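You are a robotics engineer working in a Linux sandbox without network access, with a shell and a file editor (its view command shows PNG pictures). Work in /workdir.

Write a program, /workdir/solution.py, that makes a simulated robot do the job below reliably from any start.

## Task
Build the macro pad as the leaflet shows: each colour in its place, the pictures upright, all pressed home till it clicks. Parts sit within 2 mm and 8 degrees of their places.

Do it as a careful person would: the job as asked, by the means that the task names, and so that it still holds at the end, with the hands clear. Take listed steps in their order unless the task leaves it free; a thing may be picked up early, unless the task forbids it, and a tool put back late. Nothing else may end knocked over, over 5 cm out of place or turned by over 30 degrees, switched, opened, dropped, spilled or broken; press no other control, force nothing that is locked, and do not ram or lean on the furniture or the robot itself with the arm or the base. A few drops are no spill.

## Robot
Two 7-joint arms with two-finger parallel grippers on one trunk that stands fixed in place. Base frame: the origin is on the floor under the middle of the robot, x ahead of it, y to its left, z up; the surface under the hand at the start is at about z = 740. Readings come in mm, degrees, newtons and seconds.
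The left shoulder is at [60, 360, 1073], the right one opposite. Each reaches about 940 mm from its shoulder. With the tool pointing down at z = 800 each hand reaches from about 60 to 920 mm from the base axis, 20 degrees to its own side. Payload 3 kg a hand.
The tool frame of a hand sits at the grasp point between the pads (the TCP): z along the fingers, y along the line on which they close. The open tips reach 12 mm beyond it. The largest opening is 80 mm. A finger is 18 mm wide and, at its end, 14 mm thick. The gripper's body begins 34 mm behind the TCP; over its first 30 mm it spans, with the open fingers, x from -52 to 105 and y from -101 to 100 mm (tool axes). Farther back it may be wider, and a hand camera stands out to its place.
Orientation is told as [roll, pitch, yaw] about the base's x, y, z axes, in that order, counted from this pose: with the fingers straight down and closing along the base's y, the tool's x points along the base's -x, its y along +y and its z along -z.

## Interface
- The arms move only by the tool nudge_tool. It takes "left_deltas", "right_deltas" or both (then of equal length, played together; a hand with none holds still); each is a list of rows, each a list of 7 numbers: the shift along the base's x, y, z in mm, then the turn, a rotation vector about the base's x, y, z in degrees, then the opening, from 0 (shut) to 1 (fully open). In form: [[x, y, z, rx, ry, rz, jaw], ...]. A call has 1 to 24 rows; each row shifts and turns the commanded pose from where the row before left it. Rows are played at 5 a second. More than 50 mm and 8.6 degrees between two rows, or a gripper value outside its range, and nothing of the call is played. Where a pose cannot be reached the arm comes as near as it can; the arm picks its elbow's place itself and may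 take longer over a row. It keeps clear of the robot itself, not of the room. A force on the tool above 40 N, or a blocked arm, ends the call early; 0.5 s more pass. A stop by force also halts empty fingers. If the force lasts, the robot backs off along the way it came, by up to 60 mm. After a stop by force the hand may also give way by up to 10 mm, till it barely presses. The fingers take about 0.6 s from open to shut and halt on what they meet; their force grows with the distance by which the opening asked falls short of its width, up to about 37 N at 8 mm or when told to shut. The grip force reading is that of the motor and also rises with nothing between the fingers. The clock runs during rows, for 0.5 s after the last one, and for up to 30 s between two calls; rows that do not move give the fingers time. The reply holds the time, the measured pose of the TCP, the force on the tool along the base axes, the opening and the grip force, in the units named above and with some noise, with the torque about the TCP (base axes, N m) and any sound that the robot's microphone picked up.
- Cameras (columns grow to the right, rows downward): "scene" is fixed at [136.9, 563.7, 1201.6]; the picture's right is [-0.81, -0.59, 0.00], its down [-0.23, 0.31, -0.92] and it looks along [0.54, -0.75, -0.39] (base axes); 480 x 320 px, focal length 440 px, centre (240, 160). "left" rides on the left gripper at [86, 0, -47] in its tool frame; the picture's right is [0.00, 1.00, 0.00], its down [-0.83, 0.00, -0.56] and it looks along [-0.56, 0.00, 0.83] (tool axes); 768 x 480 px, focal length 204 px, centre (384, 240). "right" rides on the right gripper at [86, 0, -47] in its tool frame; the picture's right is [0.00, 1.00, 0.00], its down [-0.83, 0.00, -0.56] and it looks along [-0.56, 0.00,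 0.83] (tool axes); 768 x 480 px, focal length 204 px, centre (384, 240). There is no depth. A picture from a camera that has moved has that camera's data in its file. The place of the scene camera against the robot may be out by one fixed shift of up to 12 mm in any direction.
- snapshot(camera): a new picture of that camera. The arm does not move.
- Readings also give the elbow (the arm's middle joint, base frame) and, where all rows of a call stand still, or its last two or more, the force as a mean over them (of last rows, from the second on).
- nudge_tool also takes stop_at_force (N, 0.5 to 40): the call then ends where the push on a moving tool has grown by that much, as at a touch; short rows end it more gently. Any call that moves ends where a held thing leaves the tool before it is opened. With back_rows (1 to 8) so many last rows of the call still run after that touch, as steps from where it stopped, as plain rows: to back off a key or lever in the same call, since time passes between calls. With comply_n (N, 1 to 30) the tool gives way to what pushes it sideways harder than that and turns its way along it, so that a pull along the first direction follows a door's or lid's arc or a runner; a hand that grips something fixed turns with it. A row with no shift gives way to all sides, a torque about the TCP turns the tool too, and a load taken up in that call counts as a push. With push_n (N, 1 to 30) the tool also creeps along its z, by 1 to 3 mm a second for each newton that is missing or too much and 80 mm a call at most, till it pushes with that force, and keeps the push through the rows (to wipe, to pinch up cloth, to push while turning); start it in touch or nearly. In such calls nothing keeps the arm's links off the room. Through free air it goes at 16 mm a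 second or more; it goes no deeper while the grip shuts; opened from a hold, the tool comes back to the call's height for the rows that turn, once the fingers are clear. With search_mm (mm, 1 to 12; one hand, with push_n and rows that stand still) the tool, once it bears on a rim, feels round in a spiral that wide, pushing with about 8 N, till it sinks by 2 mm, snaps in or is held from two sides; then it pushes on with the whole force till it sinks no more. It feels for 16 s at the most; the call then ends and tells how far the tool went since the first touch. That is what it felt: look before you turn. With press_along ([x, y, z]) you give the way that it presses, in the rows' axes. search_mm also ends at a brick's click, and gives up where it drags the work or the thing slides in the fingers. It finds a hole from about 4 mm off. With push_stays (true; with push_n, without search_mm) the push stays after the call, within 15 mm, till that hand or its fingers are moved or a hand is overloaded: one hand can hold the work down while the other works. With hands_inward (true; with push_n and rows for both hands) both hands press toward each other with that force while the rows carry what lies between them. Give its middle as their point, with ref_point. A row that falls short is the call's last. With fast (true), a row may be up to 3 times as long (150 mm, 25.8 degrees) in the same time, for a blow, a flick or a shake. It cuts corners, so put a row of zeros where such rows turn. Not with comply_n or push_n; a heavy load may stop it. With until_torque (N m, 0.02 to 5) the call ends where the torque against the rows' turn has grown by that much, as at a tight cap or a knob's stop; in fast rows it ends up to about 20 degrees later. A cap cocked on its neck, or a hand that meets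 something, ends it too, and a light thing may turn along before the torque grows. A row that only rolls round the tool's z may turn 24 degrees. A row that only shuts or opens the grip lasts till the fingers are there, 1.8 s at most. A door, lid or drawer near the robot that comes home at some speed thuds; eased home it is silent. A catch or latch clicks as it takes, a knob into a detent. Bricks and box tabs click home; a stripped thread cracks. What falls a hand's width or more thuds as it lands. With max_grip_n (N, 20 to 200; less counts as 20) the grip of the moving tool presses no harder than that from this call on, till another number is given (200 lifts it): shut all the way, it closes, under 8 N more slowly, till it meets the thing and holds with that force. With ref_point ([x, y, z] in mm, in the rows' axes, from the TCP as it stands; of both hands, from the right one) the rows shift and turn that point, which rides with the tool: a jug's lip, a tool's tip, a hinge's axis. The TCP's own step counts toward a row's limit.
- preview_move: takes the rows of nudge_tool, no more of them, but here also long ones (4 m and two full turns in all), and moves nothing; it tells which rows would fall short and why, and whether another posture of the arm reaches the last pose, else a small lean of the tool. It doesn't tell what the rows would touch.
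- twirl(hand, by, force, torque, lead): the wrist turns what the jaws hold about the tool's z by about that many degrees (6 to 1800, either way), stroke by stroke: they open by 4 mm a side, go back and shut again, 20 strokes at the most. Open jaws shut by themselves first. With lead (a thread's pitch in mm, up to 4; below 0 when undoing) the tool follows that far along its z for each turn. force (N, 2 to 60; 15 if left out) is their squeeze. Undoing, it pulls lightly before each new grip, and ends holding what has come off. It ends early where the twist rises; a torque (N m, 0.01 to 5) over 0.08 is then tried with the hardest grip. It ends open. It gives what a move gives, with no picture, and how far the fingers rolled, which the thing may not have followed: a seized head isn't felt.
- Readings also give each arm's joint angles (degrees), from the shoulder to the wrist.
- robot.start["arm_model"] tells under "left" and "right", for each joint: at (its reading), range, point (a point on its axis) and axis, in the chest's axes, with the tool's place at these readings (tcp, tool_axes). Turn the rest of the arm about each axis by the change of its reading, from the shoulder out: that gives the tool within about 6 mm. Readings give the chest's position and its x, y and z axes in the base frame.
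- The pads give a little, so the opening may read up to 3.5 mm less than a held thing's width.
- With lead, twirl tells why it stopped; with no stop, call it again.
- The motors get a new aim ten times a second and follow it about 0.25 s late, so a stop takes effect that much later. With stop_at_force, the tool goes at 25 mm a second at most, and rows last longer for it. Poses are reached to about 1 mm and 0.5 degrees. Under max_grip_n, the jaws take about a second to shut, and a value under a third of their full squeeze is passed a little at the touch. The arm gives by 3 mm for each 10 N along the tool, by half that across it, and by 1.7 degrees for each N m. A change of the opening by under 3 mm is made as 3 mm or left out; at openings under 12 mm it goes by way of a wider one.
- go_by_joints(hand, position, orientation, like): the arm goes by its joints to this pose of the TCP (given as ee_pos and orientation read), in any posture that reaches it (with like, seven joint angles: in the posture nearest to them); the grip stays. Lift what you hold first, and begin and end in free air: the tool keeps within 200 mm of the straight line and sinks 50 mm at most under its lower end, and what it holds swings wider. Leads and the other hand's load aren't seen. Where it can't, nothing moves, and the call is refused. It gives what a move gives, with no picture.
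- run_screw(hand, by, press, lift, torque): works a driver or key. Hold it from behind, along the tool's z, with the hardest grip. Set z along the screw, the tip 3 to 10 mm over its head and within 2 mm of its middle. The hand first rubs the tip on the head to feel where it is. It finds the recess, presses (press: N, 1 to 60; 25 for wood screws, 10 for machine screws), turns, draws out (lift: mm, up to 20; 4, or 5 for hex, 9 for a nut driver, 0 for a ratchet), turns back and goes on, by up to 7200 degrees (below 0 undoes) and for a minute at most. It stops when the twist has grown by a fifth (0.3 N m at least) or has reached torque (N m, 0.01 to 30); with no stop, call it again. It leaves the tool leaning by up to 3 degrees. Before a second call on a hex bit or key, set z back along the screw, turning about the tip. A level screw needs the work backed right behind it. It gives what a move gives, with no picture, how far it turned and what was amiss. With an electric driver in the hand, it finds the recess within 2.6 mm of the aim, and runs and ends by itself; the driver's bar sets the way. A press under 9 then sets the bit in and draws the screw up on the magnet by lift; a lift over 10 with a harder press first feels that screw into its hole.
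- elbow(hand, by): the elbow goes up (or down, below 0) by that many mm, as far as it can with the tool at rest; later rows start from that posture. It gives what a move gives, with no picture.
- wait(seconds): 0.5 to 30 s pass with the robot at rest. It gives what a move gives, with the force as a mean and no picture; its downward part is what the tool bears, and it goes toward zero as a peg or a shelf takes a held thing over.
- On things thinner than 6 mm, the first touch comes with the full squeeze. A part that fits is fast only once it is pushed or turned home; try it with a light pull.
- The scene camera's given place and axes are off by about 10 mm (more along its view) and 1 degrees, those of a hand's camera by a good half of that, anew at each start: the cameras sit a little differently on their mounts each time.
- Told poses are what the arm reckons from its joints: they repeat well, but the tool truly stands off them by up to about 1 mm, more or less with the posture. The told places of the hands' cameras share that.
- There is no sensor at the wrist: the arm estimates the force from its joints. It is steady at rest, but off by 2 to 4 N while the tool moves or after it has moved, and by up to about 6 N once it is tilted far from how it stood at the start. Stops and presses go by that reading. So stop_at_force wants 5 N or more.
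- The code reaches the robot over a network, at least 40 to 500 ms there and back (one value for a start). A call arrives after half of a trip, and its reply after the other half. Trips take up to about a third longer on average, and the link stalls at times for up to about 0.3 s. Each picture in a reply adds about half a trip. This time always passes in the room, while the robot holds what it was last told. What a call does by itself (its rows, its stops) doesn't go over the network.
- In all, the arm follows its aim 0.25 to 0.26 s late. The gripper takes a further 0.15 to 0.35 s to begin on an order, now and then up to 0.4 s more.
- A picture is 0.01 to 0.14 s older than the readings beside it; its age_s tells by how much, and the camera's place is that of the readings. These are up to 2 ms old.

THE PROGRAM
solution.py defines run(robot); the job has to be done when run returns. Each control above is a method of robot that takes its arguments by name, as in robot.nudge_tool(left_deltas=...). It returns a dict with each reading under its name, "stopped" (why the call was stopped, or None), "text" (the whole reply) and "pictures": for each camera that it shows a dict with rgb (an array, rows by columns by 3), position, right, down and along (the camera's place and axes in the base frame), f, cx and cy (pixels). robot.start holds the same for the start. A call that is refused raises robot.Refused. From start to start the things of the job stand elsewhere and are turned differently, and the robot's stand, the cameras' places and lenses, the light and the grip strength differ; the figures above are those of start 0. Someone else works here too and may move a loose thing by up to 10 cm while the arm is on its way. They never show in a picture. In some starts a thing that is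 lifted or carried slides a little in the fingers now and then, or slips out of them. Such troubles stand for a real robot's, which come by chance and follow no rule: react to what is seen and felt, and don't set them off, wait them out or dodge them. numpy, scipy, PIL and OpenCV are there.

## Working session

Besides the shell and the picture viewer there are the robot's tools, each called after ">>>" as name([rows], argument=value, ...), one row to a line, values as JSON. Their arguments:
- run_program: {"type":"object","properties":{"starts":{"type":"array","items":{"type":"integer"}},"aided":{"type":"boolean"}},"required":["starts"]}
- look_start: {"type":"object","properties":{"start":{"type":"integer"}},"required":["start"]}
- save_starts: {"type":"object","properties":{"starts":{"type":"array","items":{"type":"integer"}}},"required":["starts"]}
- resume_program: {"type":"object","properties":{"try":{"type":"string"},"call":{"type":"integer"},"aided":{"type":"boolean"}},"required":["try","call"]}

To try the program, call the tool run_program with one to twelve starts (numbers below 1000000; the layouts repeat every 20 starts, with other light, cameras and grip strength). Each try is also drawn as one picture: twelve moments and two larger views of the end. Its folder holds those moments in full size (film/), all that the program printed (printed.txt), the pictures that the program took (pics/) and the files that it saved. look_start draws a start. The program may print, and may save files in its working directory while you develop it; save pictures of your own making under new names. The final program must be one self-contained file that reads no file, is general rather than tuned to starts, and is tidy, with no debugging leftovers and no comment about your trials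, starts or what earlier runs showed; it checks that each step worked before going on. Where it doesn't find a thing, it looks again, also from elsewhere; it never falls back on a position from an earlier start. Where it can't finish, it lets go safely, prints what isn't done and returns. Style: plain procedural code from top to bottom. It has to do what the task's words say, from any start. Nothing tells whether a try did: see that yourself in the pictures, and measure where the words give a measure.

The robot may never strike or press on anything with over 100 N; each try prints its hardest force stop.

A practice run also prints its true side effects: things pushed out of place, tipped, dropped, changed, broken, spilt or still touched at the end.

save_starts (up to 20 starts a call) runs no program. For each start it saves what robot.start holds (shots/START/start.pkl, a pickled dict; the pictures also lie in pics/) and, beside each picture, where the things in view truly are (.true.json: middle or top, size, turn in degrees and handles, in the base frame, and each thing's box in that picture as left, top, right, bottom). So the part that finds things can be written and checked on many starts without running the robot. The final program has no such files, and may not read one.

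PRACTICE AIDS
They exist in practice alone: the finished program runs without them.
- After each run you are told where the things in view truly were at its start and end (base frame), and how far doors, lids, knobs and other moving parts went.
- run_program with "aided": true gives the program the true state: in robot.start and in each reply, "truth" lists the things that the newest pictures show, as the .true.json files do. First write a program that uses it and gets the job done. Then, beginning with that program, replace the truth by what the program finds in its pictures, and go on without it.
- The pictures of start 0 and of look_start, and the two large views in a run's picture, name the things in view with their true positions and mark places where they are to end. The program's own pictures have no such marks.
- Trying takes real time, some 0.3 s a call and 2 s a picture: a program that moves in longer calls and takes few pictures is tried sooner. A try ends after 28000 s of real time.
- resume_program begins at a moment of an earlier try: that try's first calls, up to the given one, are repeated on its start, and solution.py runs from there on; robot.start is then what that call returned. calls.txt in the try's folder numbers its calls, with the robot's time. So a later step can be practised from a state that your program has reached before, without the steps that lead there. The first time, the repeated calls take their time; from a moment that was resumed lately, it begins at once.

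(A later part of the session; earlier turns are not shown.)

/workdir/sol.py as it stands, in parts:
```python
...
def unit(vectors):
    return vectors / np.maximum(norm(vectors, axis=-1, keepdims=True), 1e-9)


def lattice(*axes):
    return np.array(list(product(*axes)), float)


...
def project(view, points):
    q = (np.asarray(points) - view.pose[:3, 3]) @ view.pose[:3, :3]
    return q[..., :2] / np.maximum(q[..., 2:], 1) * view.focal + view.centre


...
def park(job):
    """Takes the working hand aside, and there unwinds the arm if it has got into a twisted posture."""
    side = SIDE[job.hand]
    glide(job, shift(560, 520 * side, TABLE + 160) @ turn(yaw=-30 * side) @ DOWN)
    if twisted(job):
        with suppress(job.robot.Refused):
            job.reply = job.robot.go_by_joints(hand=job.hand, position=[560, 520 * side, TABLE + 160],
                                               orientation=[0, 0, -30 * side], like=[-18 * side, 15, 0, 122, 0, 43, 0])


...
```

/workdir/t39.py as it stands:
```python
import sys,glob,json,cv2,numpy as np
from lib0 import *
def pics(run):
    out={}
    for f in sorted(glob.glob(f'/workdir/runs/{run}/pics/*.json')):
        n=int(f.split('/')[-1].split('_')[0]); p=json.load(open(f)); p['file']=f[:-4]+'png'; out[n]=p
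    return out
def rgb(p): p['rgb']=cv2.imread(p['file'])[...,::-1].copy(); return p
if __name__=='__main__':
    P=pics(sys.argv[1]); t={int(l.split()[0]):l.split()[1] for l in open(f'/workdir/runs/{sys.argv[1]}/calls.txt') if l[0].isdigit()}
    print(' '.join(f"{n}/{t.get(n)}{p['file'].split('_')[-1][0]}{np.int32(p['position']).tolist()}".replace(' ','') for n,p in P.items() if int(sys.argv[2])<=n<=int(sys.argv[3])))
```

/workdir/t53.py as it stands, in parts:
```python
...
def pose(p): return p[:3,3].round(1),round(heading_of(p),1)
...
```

>>> run_program(starts=[11003,12020,13041,14062,15084,16105,17126,18147,19168,20189,21210,22231])

```text
start 11003: the program ran to its end; ended at 1451 s after 843 calls; force stops 0; side effects: none; picture: runs/073_start11003/film.png
truly, at the start (base frame, mm): circuit board middle [653.0, 215.0, 775.0], turned -90.0 degrees; switch plate middle [751.0, 215.0, 761.0], turned -90.0 degrees; volume knob middle [826.0, -98.0, 748.0], turned -111.0 degrees; red switch middle [723.0, -235.0, 756.0], turned -63.0 degrees; orange play keycap middle [576.0, 45.0, 745.0], turned -29.0 degrees; yellow switch middle [774.0, -61.0, 757.0], turned 113.0 degrees; teal camera keycap middle [619.0, 26.0, 753.0], turned -128.0 degrees; blue switch middle [646.0, 119.0, 757.0], turned -9.0 degrees; white bell keycap middle [598.0, -213.0, 753.0], turned 23.0 degrees; green switch middle [679.0, -180.0, 757.0], turned 158.0 degrees; red microphone keycap middle [809.0, -237.0, 753.0], turned 18.0 degrees; white switch middle [579.0, -64.0, 749.0], turned -17.0 degrees; pink heart keycap middle [626.0, -88.0, 753.0], turned 104.0 degrees; purple switch middle [742.0, 122.0, 757.0], turned 40.0 degrees; black flash keycap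 middle [607.0, -159.0, 753.0], turned 88.0 degrees; macro pad base middle [680.0, 20.0, 760.0], turned -90.0 degrees
truly, at the end (base frame, mm): circuit board middle [680.0, 20.0, 777.0], turned -90.0 degrees; switch plate middle [680.0, 20.0, 768.0], turned -90.0 degrees; volume knob middle [680.0, -26.0, 785.0], turned -36.0 degrees; red switch middle [695.0, 66.0, 772.0], turned 90.0 degrees; orange play keycap middle [695.0, 66.0, 782.0], turned -90.0 degrees; yellow switch middle [695.0, 36.0, 772.0], turned 90.0 degrees; teal camera keycap middle [695.0, 36.0, 782.0], turned -90.0 degrees; blue switch middle [695.0, 6.0, 772.0], turned 0.0 degrees; white bell keycap middle [695.0, 6.0, 782.0], turned -90.0 degrees; red microphone keycap middle [665.0, 66.0, 782.0], turned -90.0 degrees; white switch middle [665.0, 36.0, 772.0], turned 0.0 degrees; pink heart keycap middle [665.0, 36.0, 782.0], turned -90.0 degrees; purple switch middle [665.0, 6.0, 772.0], turned 0.0 degrees; black flash keycap middle [665.0, 6.0, 782.0], turned -90.0 degrees; teal t-shirt middle [730.0, 770.0, 742.0], its own corners (two of the hem, then the upper outer ends) [[363.0, 1019.0, 742.0], [363.0, 521.0, 742.0], [913.0, 408.0, 741.0], [912.0, 1132.0, 741.0]], the middle of its top edge [1043.0, 770.0, 742.0], 100% lying open; blue lead middle [870.0, -761.0, 743.0]
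The yellow switch slipped out of the fingers and has to be found again.
The macro pad is built, with every part pressed home.

start 12020: the program ran to its end; ended at 1911 s after 1011 calls; force stops 0; side effects: none; picture: runs/073_start12020/film.png
truly, at the start (base frame, mm): circuit board middle [603.0, 165.0, 775.0], turned -90.0 degrees; switch plate middle [701.0, 165.0, 761.0], turned -90.0 degrees; volume knob middle [742.0, -139.0, 756.0], turned -19.0 degrees; red switch middle [563.0, -165.0, 757.0], turned 165.0 degrees; orange play keycap middle [584.0, -202.0, 753.0], turned 4.0 degrees; yellow switch middle [800.0, -29.0, 749.0], turned -85.0 degrees; teal camera keycap middle [642.0, 72.0, 753.0], turned 77.0 degrees; blue switch middle [673.0, -130.0, 757.0], turned -170.0 degrees; white bell keycap middle [796.0, -269.0, 745.0], turned 103.0 degrees; green switch middle [651.0, -168.0, 756.0], turned -110.0 degrees; red microphone keycap middle [617.0, -292.0, 753.0], turned 161.0 degrees; white switch middle [527.0, -301.0, 748.0], turned -85.0 degrees; pink heart keycap middle [538.0, 4.0, 751.0], turned -56.0 degrees; purple switch middle [782.0, -142.0, 749.0], turned -37.0 degrees; black flash keycap middle [565.0, -127.0, 753.0], turned -10.0 degrees; macro pad base middle [630.0, -30.0, 760.0], turned -90.0 degrees
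truly, at the end (base frame, mm): circuit board middle [629.0, -30.0, 777.0], turned -90.0 degrees; switch plate middle [629.0, -30.0, 768.0], turned -90.0 degrees; volume knob middle [629.0, -76.0, 785.0], turned -17.0 degrees; red switch middle [644.0, 16.0, 772.0], turned 180.0 degrees; orange play keycap middle [644.0, 16.0, 782.0], turned -90.0 degrees; yellow switch middle [644.0, -14.0, 772.0], turned 0.0 degrees; teal camera keycap middle [644.0, -14.0, 782.0], turned -90.0 degrees; blue switch middle [644.0, -44.0, 772.0], turned -180.0 degrees; white bell keycap middle [644.0, -44.0, 782.0], turned -90.0 degrees; green switch middle [614.0, 16.0, 772.0], turned 0.0 degrees; red microphone keycap middle [614.0, 16.0, 782.0], turned -90.0 degrees; white switch middle [614.0, -14.0, 772.0], turned 0.0 degrees; pink heart keycap middle [614.0, -14.0, 782.0], turned -90.0 degrees; purple switch middle [614.0, -44.0, 772.0], turned 90.0 degrees; black flash keycap middle [614.0, -44.0, 782.0], turned -90.0 degrees; teal t-shirt middle [680.0, 720.0, 742.0], its own corners (two of the hem, then the upper outer ends) [[313.0, 969.0, 742.0], [313.0, 471.0, 742.0], [863.0, 358.0, 741.0], [862.0, 1082.0, 741.0]], the middle of its top edge [993.0, 720.0, 742.0], 100% lying open
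The purple switch slipped out of the fingers and has to be found again.
The macro pad is built, with every part pressed home.

start 13041: the program ran to its end; ended at 1545 s after 870 calls; force stops 0; side effects: none; picture: runs/073_start13041/film.png
truly, at the start (base frame, mm): circuit board middle [653.0, 215.0, 775.0], turned -90.0 degrees; switch plate middle [751.0, 215.0, 761.0], turned -90.0 degrees; volume knob middle [827.0, -80.0, 748.0], turned 77.0 degrees; red switch middle [686.0, -114.0, 757.0], turned 61.0 degrees; orange play keycap middle [610.0, -65.0, 753.0], turned -117.0 degrees; yellow switch middle [758.0, -32.0, 757.0], turned 68.0 degrees; teal camera keycap middle [610.0, -106.0, 753.0], turned 148.0 degrees; blue switch middle [580.0, -21.0, 749.0], turned -92.0 degrees; white bell keycap middle [577.0, -149.0, 745.0], turned 62.0 degrees; green switch middle [686.0, -77.0, 757.0], turned 94.0 degrees; red microphone keycap middle [822.0, -226.0, 751.0], turned 58.0 degrees; white switch middle [775.0, -233.0, 757.0], turned -16.0 degrees; pink heart keycap middle [575.0, -232.0, 745.0], turned -104.0 degrees; purple switch middle [752.0, -190.0, 756.0], turned -61.0 degrees; black flash keycap middle [718.0, -239.0, 753.0], turned 25.0 degrees; macro pad base middle [680.0, 20.0, 760.0], turned -90.0 degrees
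truly, at the end (base frame, mm): circuit board middle [680.0, 19.0, 777.0], turned -90.0 degrees; switch plate middle [680.0, 20.0, 768.0], turned -90.0 degrees; volume knob middle [680.0, -27.0, 785.0], turned -20.0 degrees; red switch middle [695.0, 66.0, 772.0], turned 89.0 degrees; orange play keycap middle [695.0, 66.0, 782.0], turned -90.0 degrees; yellow switch middle [695.0, 36.0, 772.0], turned 90.0 degrees; teal camera keycap middle [695.0, 36.0, 782.0], turned -90.0 degrees; blue switch middle [695.0, 6.0, 772.0], turned -90.0 degrees; white bell keycap middle [695.0, 6.0, 782.0], turned -90.0 degrees; green switch middle [665.0, 66.0, 772.0], turned 180.0 degrees; red microphone keycap middle [665.0, 66.0, 782.0], turned -89.0 degrees; white switch middle [665.0, 36.0, 772.0], turned 0.0 degrees; pink heart keycap middle [665.0, 36.0, 782.0], turned -90.0 degrees; purple switch middle [665.0, 6.0, 772.0], turned 90.0 degrees; black flash keycap middle [665.0, 6.0, 782.0], turned -90.0 degrees; teal t-shirt middle [730.0, 770.0, 742.0], its own corners (two of the hem, then the upper outer ends) [[363.0, 1019.0, 742.0], [363.0, 521.0, 742.0], [913.0, 408.0, 741.0], [912.0, 1132.0, 741.0]], the middle of its top edge [1043.0, 770.0, 742.0], 100% lying open
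The macro pad is built, with every part pressed home.

start 14062: the program ran to its end; ended at 1423 s after 795 calls; force stops 0; side effects: none; picture: runs/073_start14062/film.png
truly, at the start (base frame, mm): circuit board middle [653.0, 115.0, 775.0], turned -90.0 degrees; switch plate middle [751.0, 115.0, 761.0], turned -90.0 degrees; volume knob middle [831.0, 133.0, 751.0], turned 94.0 degrees; red switch middle [681.0, -204.0, 757.0], turned -34.0 degrees; orange play keycap middle [601.0, -169.0, 753.0], turned 111.0 degrees; yellow switch middle [834.0, -36.0, 749.0], turned 46.0 degrees; teal camera keycap middle [598.0, 101.0, 753.0], turned -26.0 degrees; blue switch middle [645.0, -188.0, 757.0], turned 13.0 degrees; white bell keycap middle [643.0, -316.0, 753.0], turned -76.0 degrees; green switch middle [688.0, -326.0, 757.0], turned 129.0 degrees; red microphone keycap middle [764.0, -343.0, 753.0], turned -49.0 degrees; white switch middle [602.0, -83.0, 757.0], turned -36.0 degrees; pink heart keycap middle [612.0, -48.0, 753.0], turned -1.0 degrees; purple switch middle [847.0, -217.0, 749.0], turned 13.0 degrees; black flash keycap middle [601.0, -310.0, 753.0], turned 26.0 degrees; macro pad base middle [680.0, -80.0, 760.0], turned -90.0 degrees
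truly, at the end (base frame, mm): circuit board middle [679.0, -79.0, 777.0], turned -90.0 degrees; switch plate middle [680.0, -80.0, 768.0], turned -90.0 degrees; volume knob middle [679.0, -125.0, 785.0], turned 123.0 degrees; red switch middle [695.0, -34.0, 772.0], turned 0.0 degrees; orange play keycap middle [695.0, -34.0, 782.0], turned -90.0 degrees; yellow switch middle [695.0, -64.0, 772.0], turned 0.0 degrees; teal camera keycap middle [695.0, -64.0, 782.0], turned -90.0 degrees; blue switch middle [694.0, -94.0, 772.0], turned 0.0 degrees; white bell keycap middle [694.0, -94.0, 782.0], turned -90.0 degrees; green switch middle [665.0, -34.0, 772.0], turned 90.0 degrees; red microphone keycap middle [665.0, -34.0, 782.0], turned -90.0 degrees; pink heart keycap middle [665.0, -64.0, 782.0], turned -89.0 degrees; purple switch middle [664.0, -94.0, 772.0], turned 179.0 degrees; black flash keycap middle [664.0, -94.0, 782.0], turned -90.0 degrees; teal t-shirt middle [730.0, 670.0, 742.0], its own corners (two of the hem, then the upper outer ends) [[363.0, 919.0, 742.0], [363.0, 421.0, 742.0], [912.0, 308.0, 741.0], [911.0, 1033.0, 741.0]], the middle of its top edge [1043.0, 671.0, 742.0], 100% lying open
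The macro pad is built, with every part pressed home.

start 15084: the program ran to its end; ended at 1647 s after 786 calls; force stops 0; side effects: none; picture: runs/073_start15084/film.png
truly, at the start (base frame, mm): circuit board middle [553.0, 215.0, 775.0], turned -90.0 degrees; switch plate middle [651.0, 215.0, 761.0], turned -90.0 degrees; volume knob middle [706.0, 80.0, 756.0], turned 35.0 degrees; red switch middle [569.0, -240.0, 757.0], turned 169.0 degrees; orange play keycap middle [476.0, -112.0, 745.0], turned 136.0 degrees; yellow switch middle [739.0, -19.0, 748.0], turned 3.0 degrees; teal camera keycap middle [477.0, -203.0, 745.0], turned 88.0 degrees; blue switch middle [480.0, 181.0, 749.0], turned -157.0 degrees; white bell keycap middle [573.0, -121.0, 753.0], turned 56.0 degrees; green switch middle [710.0, -207.0, 757.0], turned 116.0 degrees; red microphone keycap middle [498.0, -20.0, 753.0], turned 166.0 degrees; white switch middle [512.0, -209.0, 757.0], turned -164.0 degrees; pink heart keycap middle [509.0, 52.0, 753.0], turned -100.0 degrees; purple switch middle [675.0, -15.0, 757.0], turned 75.0 degrees; black flash keycap middle [651.0, -220.0, 753.0], turned 169.0 degrees; macro pad base middle [580.0, 20.0, 760.0], turned -90.0 degrees
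truly, at the end (base frame, mm): circuit board middle [580.0, 20.0, 777.0], turned -90.0 degrees; switch plate middle [580.0, 21.0, 768.0], turned -90.0 degrees; volume knob middle [580.0, -26.0, 785.0], turned 20.0 degrees; orange play keycap middle [595.0, 67.0, 782.0], turned -90.0 degrees; yellow switch middle [595.0, 37.0, 772.0], turned 90.0 degrees; teal camera keycap middle [595.0, 37.0, 782.0], turned -90.0 degrees; blue switch middle [595.0, 7.0, 772.0], turned 90.0 degrees; white bell keycap middle [595.0, 7.0, 782.0], turned -90.0 degrees; red microphone keycap middle [565.0, 67.0, 782.0], turned -89.0 degrees; pink heart keycap middle [565.0, 37.0, 782.0], turned -90.0 degrees; purple switch middle [565.0, 7.0, 772.0], turned 90.0 degrees; black flash keycap middle [565.0, 7.0, 782.0], turned -90.0 degrees; teal t-shirt middle [630.0, 770.0, 742.0], its own corners (two of the hem, then the upper outer ends) [[262.0, 1019.0, 742.0], [263.0, 521.0, 742.0], [812.0, 408.0, 741.0], [811.0, 1133.0, 741.0]], the middle of its top edge [943.0, 770.0, 742.0], 100% lying open; blue lead middle [770.0, -761.0, 743.0]; blue plug middle [874.0, -735.0, 747.0], turned -90.0 degrees; blue plug middle [874.0, -787.0, 747.0], turned -90.0 degrees
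The macro pad is built, with every part pressed home.

start 16105: the program ran to its end; ended at 1644 s after 925 calls; force stops 0; side effects: none; picture: runs/073_start16105/film.png
truly, at the start (base frame, mm): circuit board middle [553.0, 215.0, 775.0], turned -90.0 degrees; switch plate middle [651.0, 215.0, 761.0], turned -90.0 degrees; volume knob middle [705.0, -16.0, 756.0], turned 124.0 degrees; red switch middle [479.0, -101.0, 749.0], turned 4.0 degrees; orange play keycap middle [512.0, 85.0, 753.0], turned 12.0 degrees; yellow switch middle [679.0, 108.0, 757.0], turned 135.0 degrees; teal camera keycap middle [478.0, 166.0, 745.0], turned 74.0 degrees; blue switch middle [513.0, 33.0, 757.0], turned -10.0 degrees; white bell keycap middle [552.0, -232.0, 753.0], turned 0.0 degrees; green switch middle [511.0, -62.0, 757.0], turned 92.0 degrees; red microphone keycap middle [550.0, -111.0, 753.0], turned 64.0 degrees; white switch middle [707.0, -227.0, 757.0], turned -155.0 degrees; pink heart keycap middle [744.0, -233.0, 745.0], turned 83.0 degrees; purple switch middle [754.0, -123.0, 748.0], turned 118.0 degrees; black flash keycap middle [589.0, -212.0, 753.0], turned 102.0 degrees; macro pad base middle [580.0, 20.0, 760.0], turned -90.0 degrees
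truly, at the end (base frame, mm): circuit board middle [579.0, 20.0, 777.0], turned -90.0 degrees; switch plate middle [579.0, 20.0, 768.0], turned -90.0 degrees; volume knob middle [579.0, -26.0, 785.0], turned 147.0 degrees; red switch middle [594.0, 66.0, 772.0], turned 90.0 degrees; orange play keycap middle [594.0, 66.0, 782.0], turned -90.0 degrees; yellow switch middle [594.0, 36.0, 772.0], turned 90.0 degrees; teal camera keycap middle [594.0, 36.0, 782.0], turned -90.0 degrees; blue switch middle [594.0, 6.0, 772.0], turned 0.0 degrees; white bell keycap middle [594.0, 6.0, 782.0], turned -90.0 degrees; green switch middle [564.0, 66.0, 772.0], turned 90.0 degrees; red microphone keycap middle [564.0, 66.0, 782.0], turned -90.0 degrees; white switch middle [564.0, 36.0, 772.0], turned 180.0 degrees; pink heart keycap middle [564.0, 36.0, 782.0], turned -90.0 degrees; purple switch middle [564.0, 6.0, 772.0], turned -90.0 degrees; black flash keycap middle [564.0, 6.0, 782.0], turned -90.0 degrees; teal t-shirt middle [630.0, 770.0, 742.0], its own corners (two of the hem, then the upper outer ends) [[263.0, 1019.0, 742.0], [263.0, 521.0, 742.0], [813.0, 408.0, 741.0], [812.0, 1132.0, 741.0]], the middle of its top edge [943.0, 770.0, 742.0], 100% lying open
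The teal camera keycap slipped out of the fingers and has to be found again.
The macro pad is built, with every part pressed home.

start 17126: the program ran to its end; ended at 1886 s after 874 calls; force stops 0; side effects: none; picture: runs/073_start17126/film.png
truly, at the start (base frame, mm): circuit board middle [603.0, 165.0, 775.0], turned -90.0 degrees; switch plate middle [701.0, 165.0, 761.0], turned -90.0 degrees; volume knob middle [796.0, -53.0, 748.0], turned 143.0 degrees; red switch middle [804.0, -274.0, 749.0], turned -112.0 degrees; orange play keycap middle [664.0, -292.0, 753.0], turned 47.0 degrees; yellow switch middle [781.0, -120.0, 748.0], turned -79.0 degrees; teal camera keycap middle [552.0, -4.0, 753.0], turned -136.0 degrees; blue switch middle [566.0, -56.0, 757.0], turned -27.0 degrees; white bell keycap middle [559.0, -99.0, 753.0], turned 72.0 degrees; green switch middle [531.0, -146.0, 749.0], turned 24.0 degrees; red microphone keycap middle [528.0, 58.0, 745.0], turned -42.0 degrees; white switch middle [530.0, -247.0, 748.0], turned 149.0 degrees; pink heart keycap middle [580.0, -288.0, 753.0], turned -156.0 degrees; purple switch middle [717.0, -105.0, 757.0], turned -37.0 degrees; black flash keycap middle [649.0, 123.0, 753.0], turned 5.0 degrees; macro pad base middle [630.0, -30.0, 760.0], turned -90.0 degrees
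truly, at the end (base frame, mm): circuit board middle [630.0, -30.0, 777.0], turned -90.0 degrees; switch plate middle [630.0, -30.0, 768.0], turned -90.0 degrees; volume knob middle [630.0, -76.0, 785.0], turned 135.0 degrees; orange play keycap middle [645.0, 16.0, 782.0], turned -90.0 degrees; yellow switch middle [645.0, -14.0, 772.0], turned 180.0 degrees; teal camera keycap middle [645.0, -14.0, 782.0], turned -90.0 degrees; blue switch middle [645.0, -44.0, 772.0], turned 0.0 degrees; white bell keycap middle [645.0, -44.0, 782.0], turned -90.0 degrees; green switch middle [615.0, 16.0, 772.0], turned -90.0 degrees; red microphone keycap middle [615.0, 16.0, 782.0], turned -90.0 degrees; white switch middle [615.0, -14.0, 772.0], turned -90.0 degrees; pink heart keycap middle [615.0, -14.0, 782.0], turned -89.0 degrees; purple switch middle [615.0, -44.0, 772.0], turned 0.0 degrees; black flash keycap middle [615.0, -44.0, 782.0], turned -90.0 degrees; teal t-shirt middle [680.0, 720.0, 742.0], its own corners (two of the hem, then the upper outer ends) [[312.0, 969.0, 742.0], [313.0, 471.0, 742.0], [862.0, 358.0, 741.0], [861.0, 1083.0, 741.0]], the middle of its top edge [993.0, 720.0, 742.0], 100% lying open; blue lead middle [820.0, -811.0, 743.0]
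The blue switch slipped out of the fingers and has to be found again.
The macro pad is built, with every part pressed home.

start 18147: the program ran to its end; ended at 1792 s after 1005 calls; force stops 0; side effects: none; picture: runs/073_start18147/film.png
truly, at the start (base frame, mm): circuit board middle [553.0, 115.0, 775.0], turned -90.0 degrees; switch plate middle [651.0, 115.0, 761.0], turned -90.0 degrees; volume knob middle [710.0, -234.0, 756.0], turned -99.0 degrees; red switch middle [485.0, -193.0, 749.0], turned -10.0 degrees; orange play keycap middle [529.0, -267.0, 753.0], turned 116.0 degrees; yellow switch middle [748.0, -187.0, 749.0], turned 24.0 degrees; teal camera keycap middle [475.0, -295.0, 745.0], turned 174.0 degrees; blue switch middle [706.0, -336.0, 757.0], turned 102.0 degrees; white bell keycap middle [470.0, -118.0, 745.0], turned -4.0 degrees; green switch middle [563.0, -337.0, 757.0], turned 9.0 degrees; red microphone keycap middle [598.0, 40.0, 753.0], turned 87.0 degrees; white switch middle [745.0, -329.0, 749.0], turned -166.0 degrees; pink heart keycap middle [496.0, 63.0, 753.0], turned 2.0 degrees; purple switch middle [675.0, -183.0, 756.0], turned 106.0 degrees; black flash keycap middle [484.0, -84.0, 745.0], turned -81.0 degrees; macro pad base middle [580.0, -80.0, 760.0], turned -90.0 degrees
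truly, at the end (base frame, mm): circuit board middle [579.0, -81.0, 777.0], turned -90.0 degrees; switch plate middle [579.0, -80.0, 768.0], turned -90.0 degrees; volume knob middle [579.0, -127.0, 785.0], turned -144.0 degrees; red switch middle [594.0, -34.0, 772.0], turned 90.0 degrees; orange play keycap middle [594.0, -34.0, 782.0], turned -90.0 degrees; yellow switch middle [594.0, -64.0, 772.0], turned 0.0 degrees; teal camera keycap middle [594.0, -64.0, 782.0], turned -90.0 degrees; blue switch middle [594.0, -94.0, 772.0], turned 90.0 degrees; white bell keycap middle [594.0, -94.0, 782.0], turned -91.0 degrees; green switch middle [564.0, -34.0, 772.0], turned 0.0 degrees; red microphone keycap middle [564.0, -34.0, 782.0], turned -90.0 degrees; white switch middle [564.0, -64.0, 772.0], turned -90.0 degrees; pink heart keycap middle [564.0, -64.0, 782.0], turned -90.0 degrees; purple switch middle [564.0, -94.0, 772.0], turned -180.0 degrees; black flash keycap middle [564.0, -94.0, 782.0], turned -90.0 degrees; teal t-shirt middle [630.0, 670.0, 742.0], its own corners (two of the hem, then the upper outer ends) [[263.0, 919.0, 742.0], [263.0, 421.0, 742.0], [813.0, 308.0, 741.0], [812.0, 1032.0, 741.0]], the middle of its top edge [943.0, 670.0, 742.0], 100% lying open
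The yellow switch slipped out of the fingers and has to be found again.
The red switch slipped out of the fingers and has to be found again.
The orange play keycap slipped out of the fingers and has to be found again.
The macro pad is built, with every part pressed home.

start 19168: the program ran to its end; ended at 1221 s after 728 calls; force stops 0; side effects: none; picture: runs/073_start19168/film.png
truly, at the start (base frame, mm): circuit board middle [553.0, 215.0, 775.0], turned -90.0 degrees; switch plate middle [651.0, 215.0, 761.0], turned -90.0 degrees; volume knob middle [652.0, 97.0, 756.0], turned -74.0 degrees; red switch middle [595.0, -82.0, 757.0], turned -20.0 degrees; orange play keycap middle [634.0, -240.0, 753.0], turned -109.0 degrees; yellow switch middle [733.0, -92.0, 749.0], turned -101.0 degrees; teal camera keycap middle [527.0, -110.0, 753.0], turned -180.0 degrees; blue switch middle [479.0, -25.0, 748.0], turned 174.0 degrees; white bell keycap middle [701.0, -215.0, 753.0], turned -30.0 degrees; green switch middle [475.0, -193.0, 749.0], turned -64.0 degrees; red microphone keycap middle [528.0, -244.0, 753.0], turned 87.0 degrees; white switch middle [586.0, -144.0, 757.0], turned 176.0 degrees; pink heart keycap middle [484.0, 51.0, 745.0], turned -176.0 degrees; purple switch middle [738.0, 97.0, 749.0], turned 9.0 degrees; black flash keycap middle [543.0, -164.0, 753.0], turned -47.0 degrees; macro pad base middle [580.0, 20.0, 760.0], turned -90.0 degrees
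truly, at the end (base frame, mm): circuit board middle [580.0, 20.0, 777.0], turned -90.0 degrees; switch plate middle [580.0, 20.0, 768.0], turned -90.0 degrees; volume knob middle [579.0, -26.0, 785.0], turned -76.0 degrees; red switch middle [595.0, 66.0, 772.0], turned 0.0 degrees; orange play keycap middle [595.0, 66.0, 782.0], turned -90.0 degrees; yellow switch middle [595.0, 36.0, 772.0], turned 0.0 degrees; teal camera keycap middle [595.0, 36.0, 782.0], turned -90.0 degrees; blue switch middle [595.0, 6.0, 772.0], turned -179.0 degrees; white bell keycap middle [595.0, 6.0, 782.0], turned -90.0 degrees; red microphone keycap middle [565.0, 66.0, 782.0], turned -89.0 degrees; white switch middle [565.0, 36.0, 772.0], turned 180.0 degrees; pink heart keycap middle [565.0, 36.0, 782.0], turned -90.0 degrees; purple switch middle [565.0, 6.0, 772.0], turned 0.0 degrees; black flash keycap middle [565.0, 6.0, 782.0], turned -90.0 degrees; teal t-shirt middle [630.0, 770.0, 742.0], its own corners (two of the hem, then the upper outer ends) [[262.0, 1019.0, 742.0], [263.0, 521.0, 742.0], [812.0, 408.0, 741.0], [811.0, 1133.0, 741.0]], the middle of its top edge [943.0, 770.0, 742.0], 100% lying open; blue lead middle [770.0, -761.0, 743.0]
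The macro pad is built, with every part pressed home.

start 20189: the program ran to its end; ended at 1345 s after 754 calls; force stops 0; side effects: none; picture: runs/073_start20189/film.png
truly, at the start (base frame, mm): circuit board middle [553.0, 165.0, 775.0], turned -90.0 degrees; switch plate middle [651.0, 165.0, 761.0], turned -90.0 degrees; volume knob middle [682.0, 52.0, 756.0], turned 118.0 degrees; red switch middle [621.0, -181.0, 763.0], turned -54.0 degrees; orange play keycap middle [585.0, -183.0, 753.0], turned 130.0 degrees; yellow switch middle [747.0, -135.0, 749.0], turned 107.0 degrees; teal camera keycap middle [490.0, -259.0, 751.0], turned 69.0 degrees; blue switch middle [502.0, -59.0, 757.0], turned 59.0 degrees; white bell keycap middle [502.0, -14.0, 753.0], turned -168.0 degrees; green switch middle [537.0, -266.0, 757.0], turned 94.0 degrees; red microphone keycap middle [491.0, 55.0, 752.0], turned 119.0 degrees; white switch middle [564.0, -219.0, 757.0], turned 112.0 degrees; pink heart keycap middle [482.0, -170.0, 749.0], turned -111.0 degrees; purple switch middle [748.0, -24.0, 749.0], turned -16.0 degrees; black flash keycap middle [488.0, -120.0, 750.0], turned -95.0 degrees; macro pad base middle [580.0, -30.0, 760.0], turned -90.0 degrees
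truly, at the end (base frame, mm): circuit board middle [580.0, -30.0, 777.0], turned -90.0 degrees; switch plate middle [580.0, -30.0, 768.0], turned -90.0 degrees; volume knob middle [580.0, -76.0, 785.0], turned 109.0 degrees; orange play keycap middle [595.0, 16.0, 782.0], turned -90.0 degrees; yellow switch middle [595.0, -14.0, 772.0], turned -180.0 degrees; teal camera keycap middle [595.0, -14.0, 782.0], turned -90.0 degrees; blue switch middle [595.0, -44.0, 772.0], turned 91.0 degrees; white bell keycap middle [595.0, -44.0, 782.0], turned -90.0 degrees; green switch middle [565.0, 16.0, 772.0], turned 90.0 degrees; red microphone keycap middle [565.0, 16.0, 782.0], turned -90.0 degrees; white switch middle [565.0, -14.0, 772.0], turned 90.0 degrees; pink heart keycap middle [565.0, -14.0, 782.0], turned -89.0 degrees; purple switch middle [565.0, -44.0, 772.0], turned 0.0 degrees; black flash keycap middle [565.0, -44.0, 782.0], turned -91.0 degrees; teal t-shirt middle [630.0, 720.0, 742.0], its own corners (two of the hem, then the upper outer ends) [[262.0, 969.0, 742.0], [263.0, 471.0, 742.0], [812.0, 358.0, 741.0], [811.0, 1083.0, 741.0]], the middle of its top edge [943.0, 720.0, 742.0], 100% lying open; blue lead middle [770.0, -811.0, 743.0]
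The macro pad is built, with every part pressed home.

start 21210: the program ran to its end; ended at 1864 s after 1083 calls; force stops 0; side effects: none; picture: runs/073_start21210/film.png
truly, at the start (base frame, mm): circuit board middle [603.0, 115.0, 775.0], turned -90.0 degrees; switch plate middle [701.0, 115.0, 761.0], turned -90.0 degrees; volume knob middle [751.0, -141.0, 756.0], turned 31.0 degrees; red switch middle [536.0, -196.0, 749.0], turned 87.0 degrees; orange play keycap middle [529.0, -156.0, 745.0], turned 3.0 degrees; yellow switch middle [756.0, -292.0, 757.0], turned -126.0 degrees; teal camera keycap middle [562.0, 9.0, 753.0], turned 176.0 degrees; blue switch middle [532.0, -339.0, 749.0], turned -57.0 degrees; white bell keycap middle [607.0, -210.0, 753.0], turned -96.0 degrees; green switch middle [637.0, -306.0, 757.0], turned -94.0 degrees; red microphone keycap middle [705.0, -338.0, 753.0], turned 113.0 degrees; white switch middle [507.0, -43.0, 748.0], turned -2.0 degrees; pink heart keycap middle [645.0, -245.0, 753.0], turned -178.0 degrees; purple switch middle [764.0, -3.0, 757.0], turned -47.0 degrees; black flash keycap middle [564.0, -158.0, 753.0], turned 32.0 degrees; macro pad base middle [630.0, -80.0, 760.0], turned -90.0 degrees
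truly, at the end (base frame, mm): circuit board middle [629.0, -80.0, 777.0], turned -90.0 degrees; switch plate middle [629.0, -80.0, 768.0], turned -90.0 degrees; volume knob middle [628.0, -126.0, 785.0], turned 23.0 degrees; red switch middle [644.0, -34.0, 772.0], turned 0.0 degrees; orange play keycap middle [644.0, -34.0, 782.0], turned -90.0 degrees; yellow switch middle [644.0, -64.0, 772.0], turned -90.0 degrees; teal camera keycap middle [644.0, -64.0, 782.0], turned -85.0 degrees; blue switch middle [644.0, -94.0, 772.0], turned -89.0 degrees; white bell keycap middle [644.0, -94.0, 782.0], turned -89.0 degrees; green switch middle [614.0, -34.0, 772.0], turned -90.0 degrees; red microphone keycap middle [614.0, -34.0, 782.0], turned -90.0 degrees; white switch middle [614.0, -64.0, 772.0], turned 0.0 degrees; pink heart keycap middle [614.0, -64.0, 782.0], turned -90.0 degrees; purple switch middle [614.0, -94.0, 772.0], turned 0.0 degrees; black flash keycap middle [614.0, -94.0, 782.0], turned -90.0 degrees; teal t-shirt middle [680.0, 670.0, 742.0], its own corners (two of the hem, then the upper outer ends) [[313.0, 919.0, 742.0], [313.0, 421.0, 742.0], [863.0, 308.0, 741.0], [862.0, 1032.0, 741.0]], the middle of its top edge [993.0, 670.0, 742.0], 100% lying open
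The macro pad is built, with every part pressed home.

start 22231: the program ran to its end; ended at 1527 s after 837 calls; force stops 0; side effects: none; picture: runs/073_start22231/film.png
truly, at the start (base frame, mm): circuit board middle [603.0, 315.0, 775.0], turned -90.0 degrees; switch plate middle [701.0, 315.0, 761.0], turned -90.0 degrees; volume knob middle [796.0, 185.0, 748.0], turned -17.0 degrees; red switch middle [528.0, -1.0, 748.0], turned 8.0 degrees; orange play keycap middle [579.0, 223.0, 753.0], turned 26.0 degrees; yellow switch middle [776.0, 235.0, 749.0], turned -18.0 degrees; teal camera keycap middle [644.0, -108.0, 753.0], turned -165.0 degrees; blue switch middle [562.0, 143.0, 757.0], turned -68.0 degrees; white bell keycap middle [564.0, 61.0, 753.0], turned 37.0 degrees; green switch middle [692.0, -144.0, 757.0], turned -80.0 degrees; red microphone keycap middle [599.0, -144.0, 753.0], turned 87.0 degrees; white switch middle [535.0, 104.0, 749.0], turned 22.0 degrees; pink heart keycap middle [597.0, -110.0, 753.0], turned -174.0 degrees; purple switch middle [781.0, -64.0, 749.0], turned -11.0 degrees; black flash keycap middle [612.0, 5.0, 753.0], turned 76.0 degrees; macro pad base middle [630.0, 120.0, 760.0], turned -90.0 degrees
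truly, at the end (base frame, mm): circuit board middle [629.0, 120.0, 777.0], turned -90.0 degrees; switch plate middle [629.0, 120.0, 768.0], turned -90.0 degrees; volume knob middle [629.0, 74.0, 785.0], turned -38.0 degrees; red switch middle [644.0, 166.0, 772.0], turned -90.0 degrees; orange play keycap middle [644.0, 166.0, 782.0], turned -90.0 degrees; teal camera keycap middle [644.0, 136.0, 782.0], turned -90.0 degrees; white bell keycap middle [644.0, 106.0, 782.0], turned -90.0 degrees; red microphone keycap middle [614.0, 166.0, 782.0], turned -90.0 degrees; pink heart keycap middle [614.0, 136.0, 782.0], turned -90.0 degrees; purple switch middle [614.0, 106.0, 772.0], turned 90.0 degrees; black flash keycap middle [614.0, 106.0, 782.0], turned -89.0 degrees; blue lead middle [820.0, -661.0, 743.0]; teal t-shirt middle [680.0, 870.0, 742.0], its own corners (two of the hem, then the upper outer ends) [[312.0, 1119.0, 742.0], [313.0, 621.0, 742.0], [862.0, 508.0, 741.0], [861.0, 1233.0, 741.0]], the middle of its top edge [993.0, 870.0, 742.0], 100% lying open; blue plug middle [924.0, -635.0, 747.0], turned -90.0 degrees; blue plug middle [924.0, -687.0, 747.0], turned -90.0 degrees; macro pad base middle [629.0, 120.0, 760.0], turned -90.0 degrees
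The purple switch slipped out of the fingers and has to be found again.
The macro pad is built, with every part pressed home.
```

View /workdir/pics/end073.png

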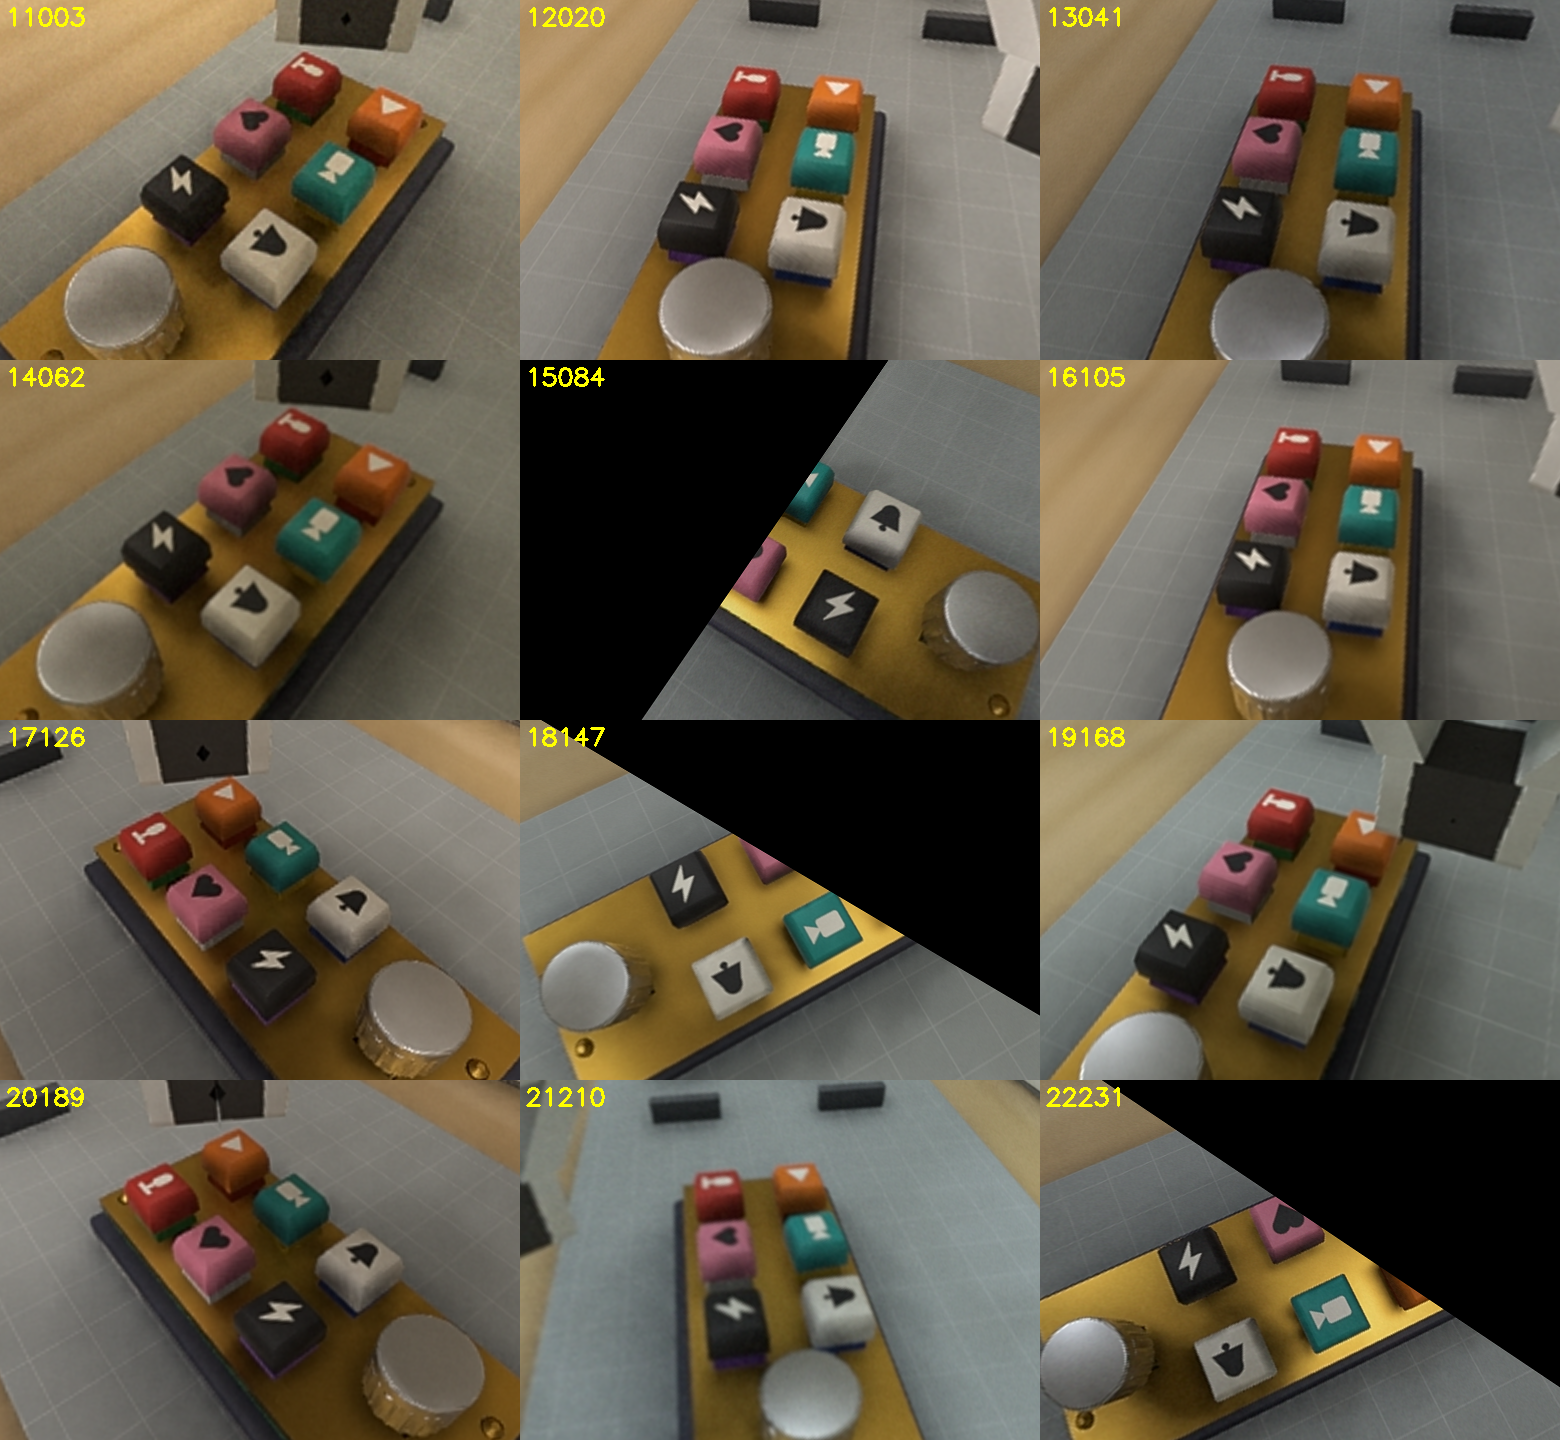

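View /workdir/runs/073_start22231/film.png

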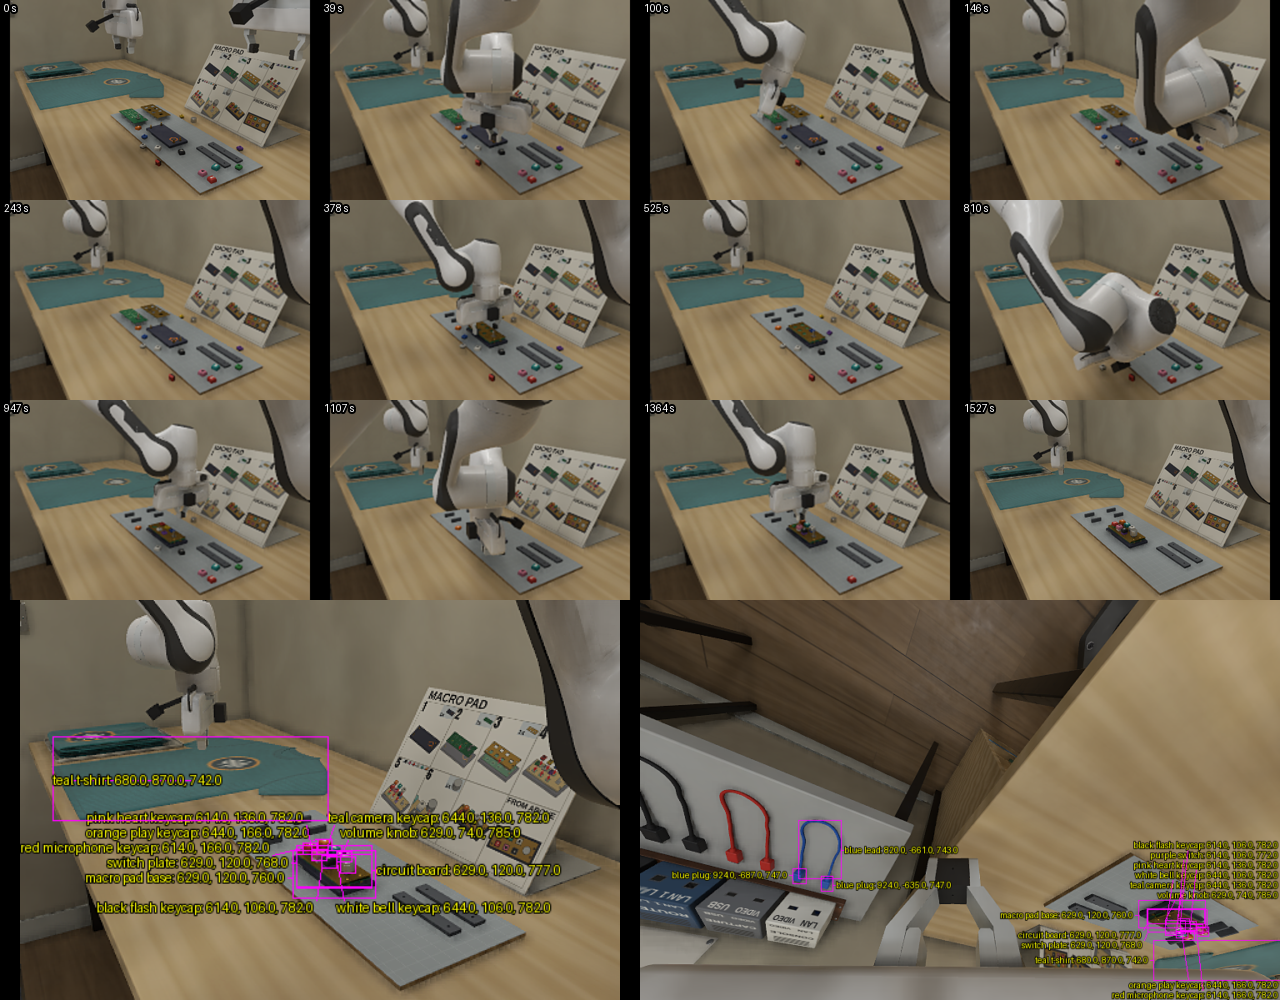

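```bash
cd /workdir; python3 - <<'E'
from t39 import *
import sol
from sol import *
pads={15084:(580,21),22231:(629,120)}
rows=[]
for st,(x,y) in pads.items():
    P=pics(f'073_start{st}'); good=[]
    for n,p in P.items():
        T=np.eye(4); T[:3]=np.c_[p['right'],p['down'],p['along'],p['position']]
        v=SimpleNamespace(pose=T,focal=p['f'],centre=np.array([p['cx'],p['cy']])-.5)
        c=np.array([x,y+16,775.])
        uv=project(v,c+lattice((-25,25),(-42,42),[0]))
        if n and norm(T[:3,3]-c)<135 and (uv>0).all() and (uv<(768,480)).all(): good.append((n,p,v,c))
    sel=[good[int(f*(len(good)-1))] for f in (.5,.58,.66,.8,.95)]
    ims=[]
    for n,p,v,c in sel:
        rgb(p); o=v.pose[:3,3]; a=unit(c-o); r=unit(np.cross(a,[0,0,1])); d=np.cross(a,r)
        gx=(np.arange(360)-180)*.3
        im=cv2.remap(p['rgb'],np.float32(project(v,c+gx[None,:,None]*r+gx[:,None,None]*d)),None,cv2.INTER_CUBIC)
        cv2.putText(im,f'{st} {n}',(5,25),0,.8,(255,255,0),2); ims.append(im)
    rows.append(np.hstack(ims))
cv2.imwrite('pics/sw073.png',np.vstack(rows)[...,::-1])
E
```

```text
(no output)
```

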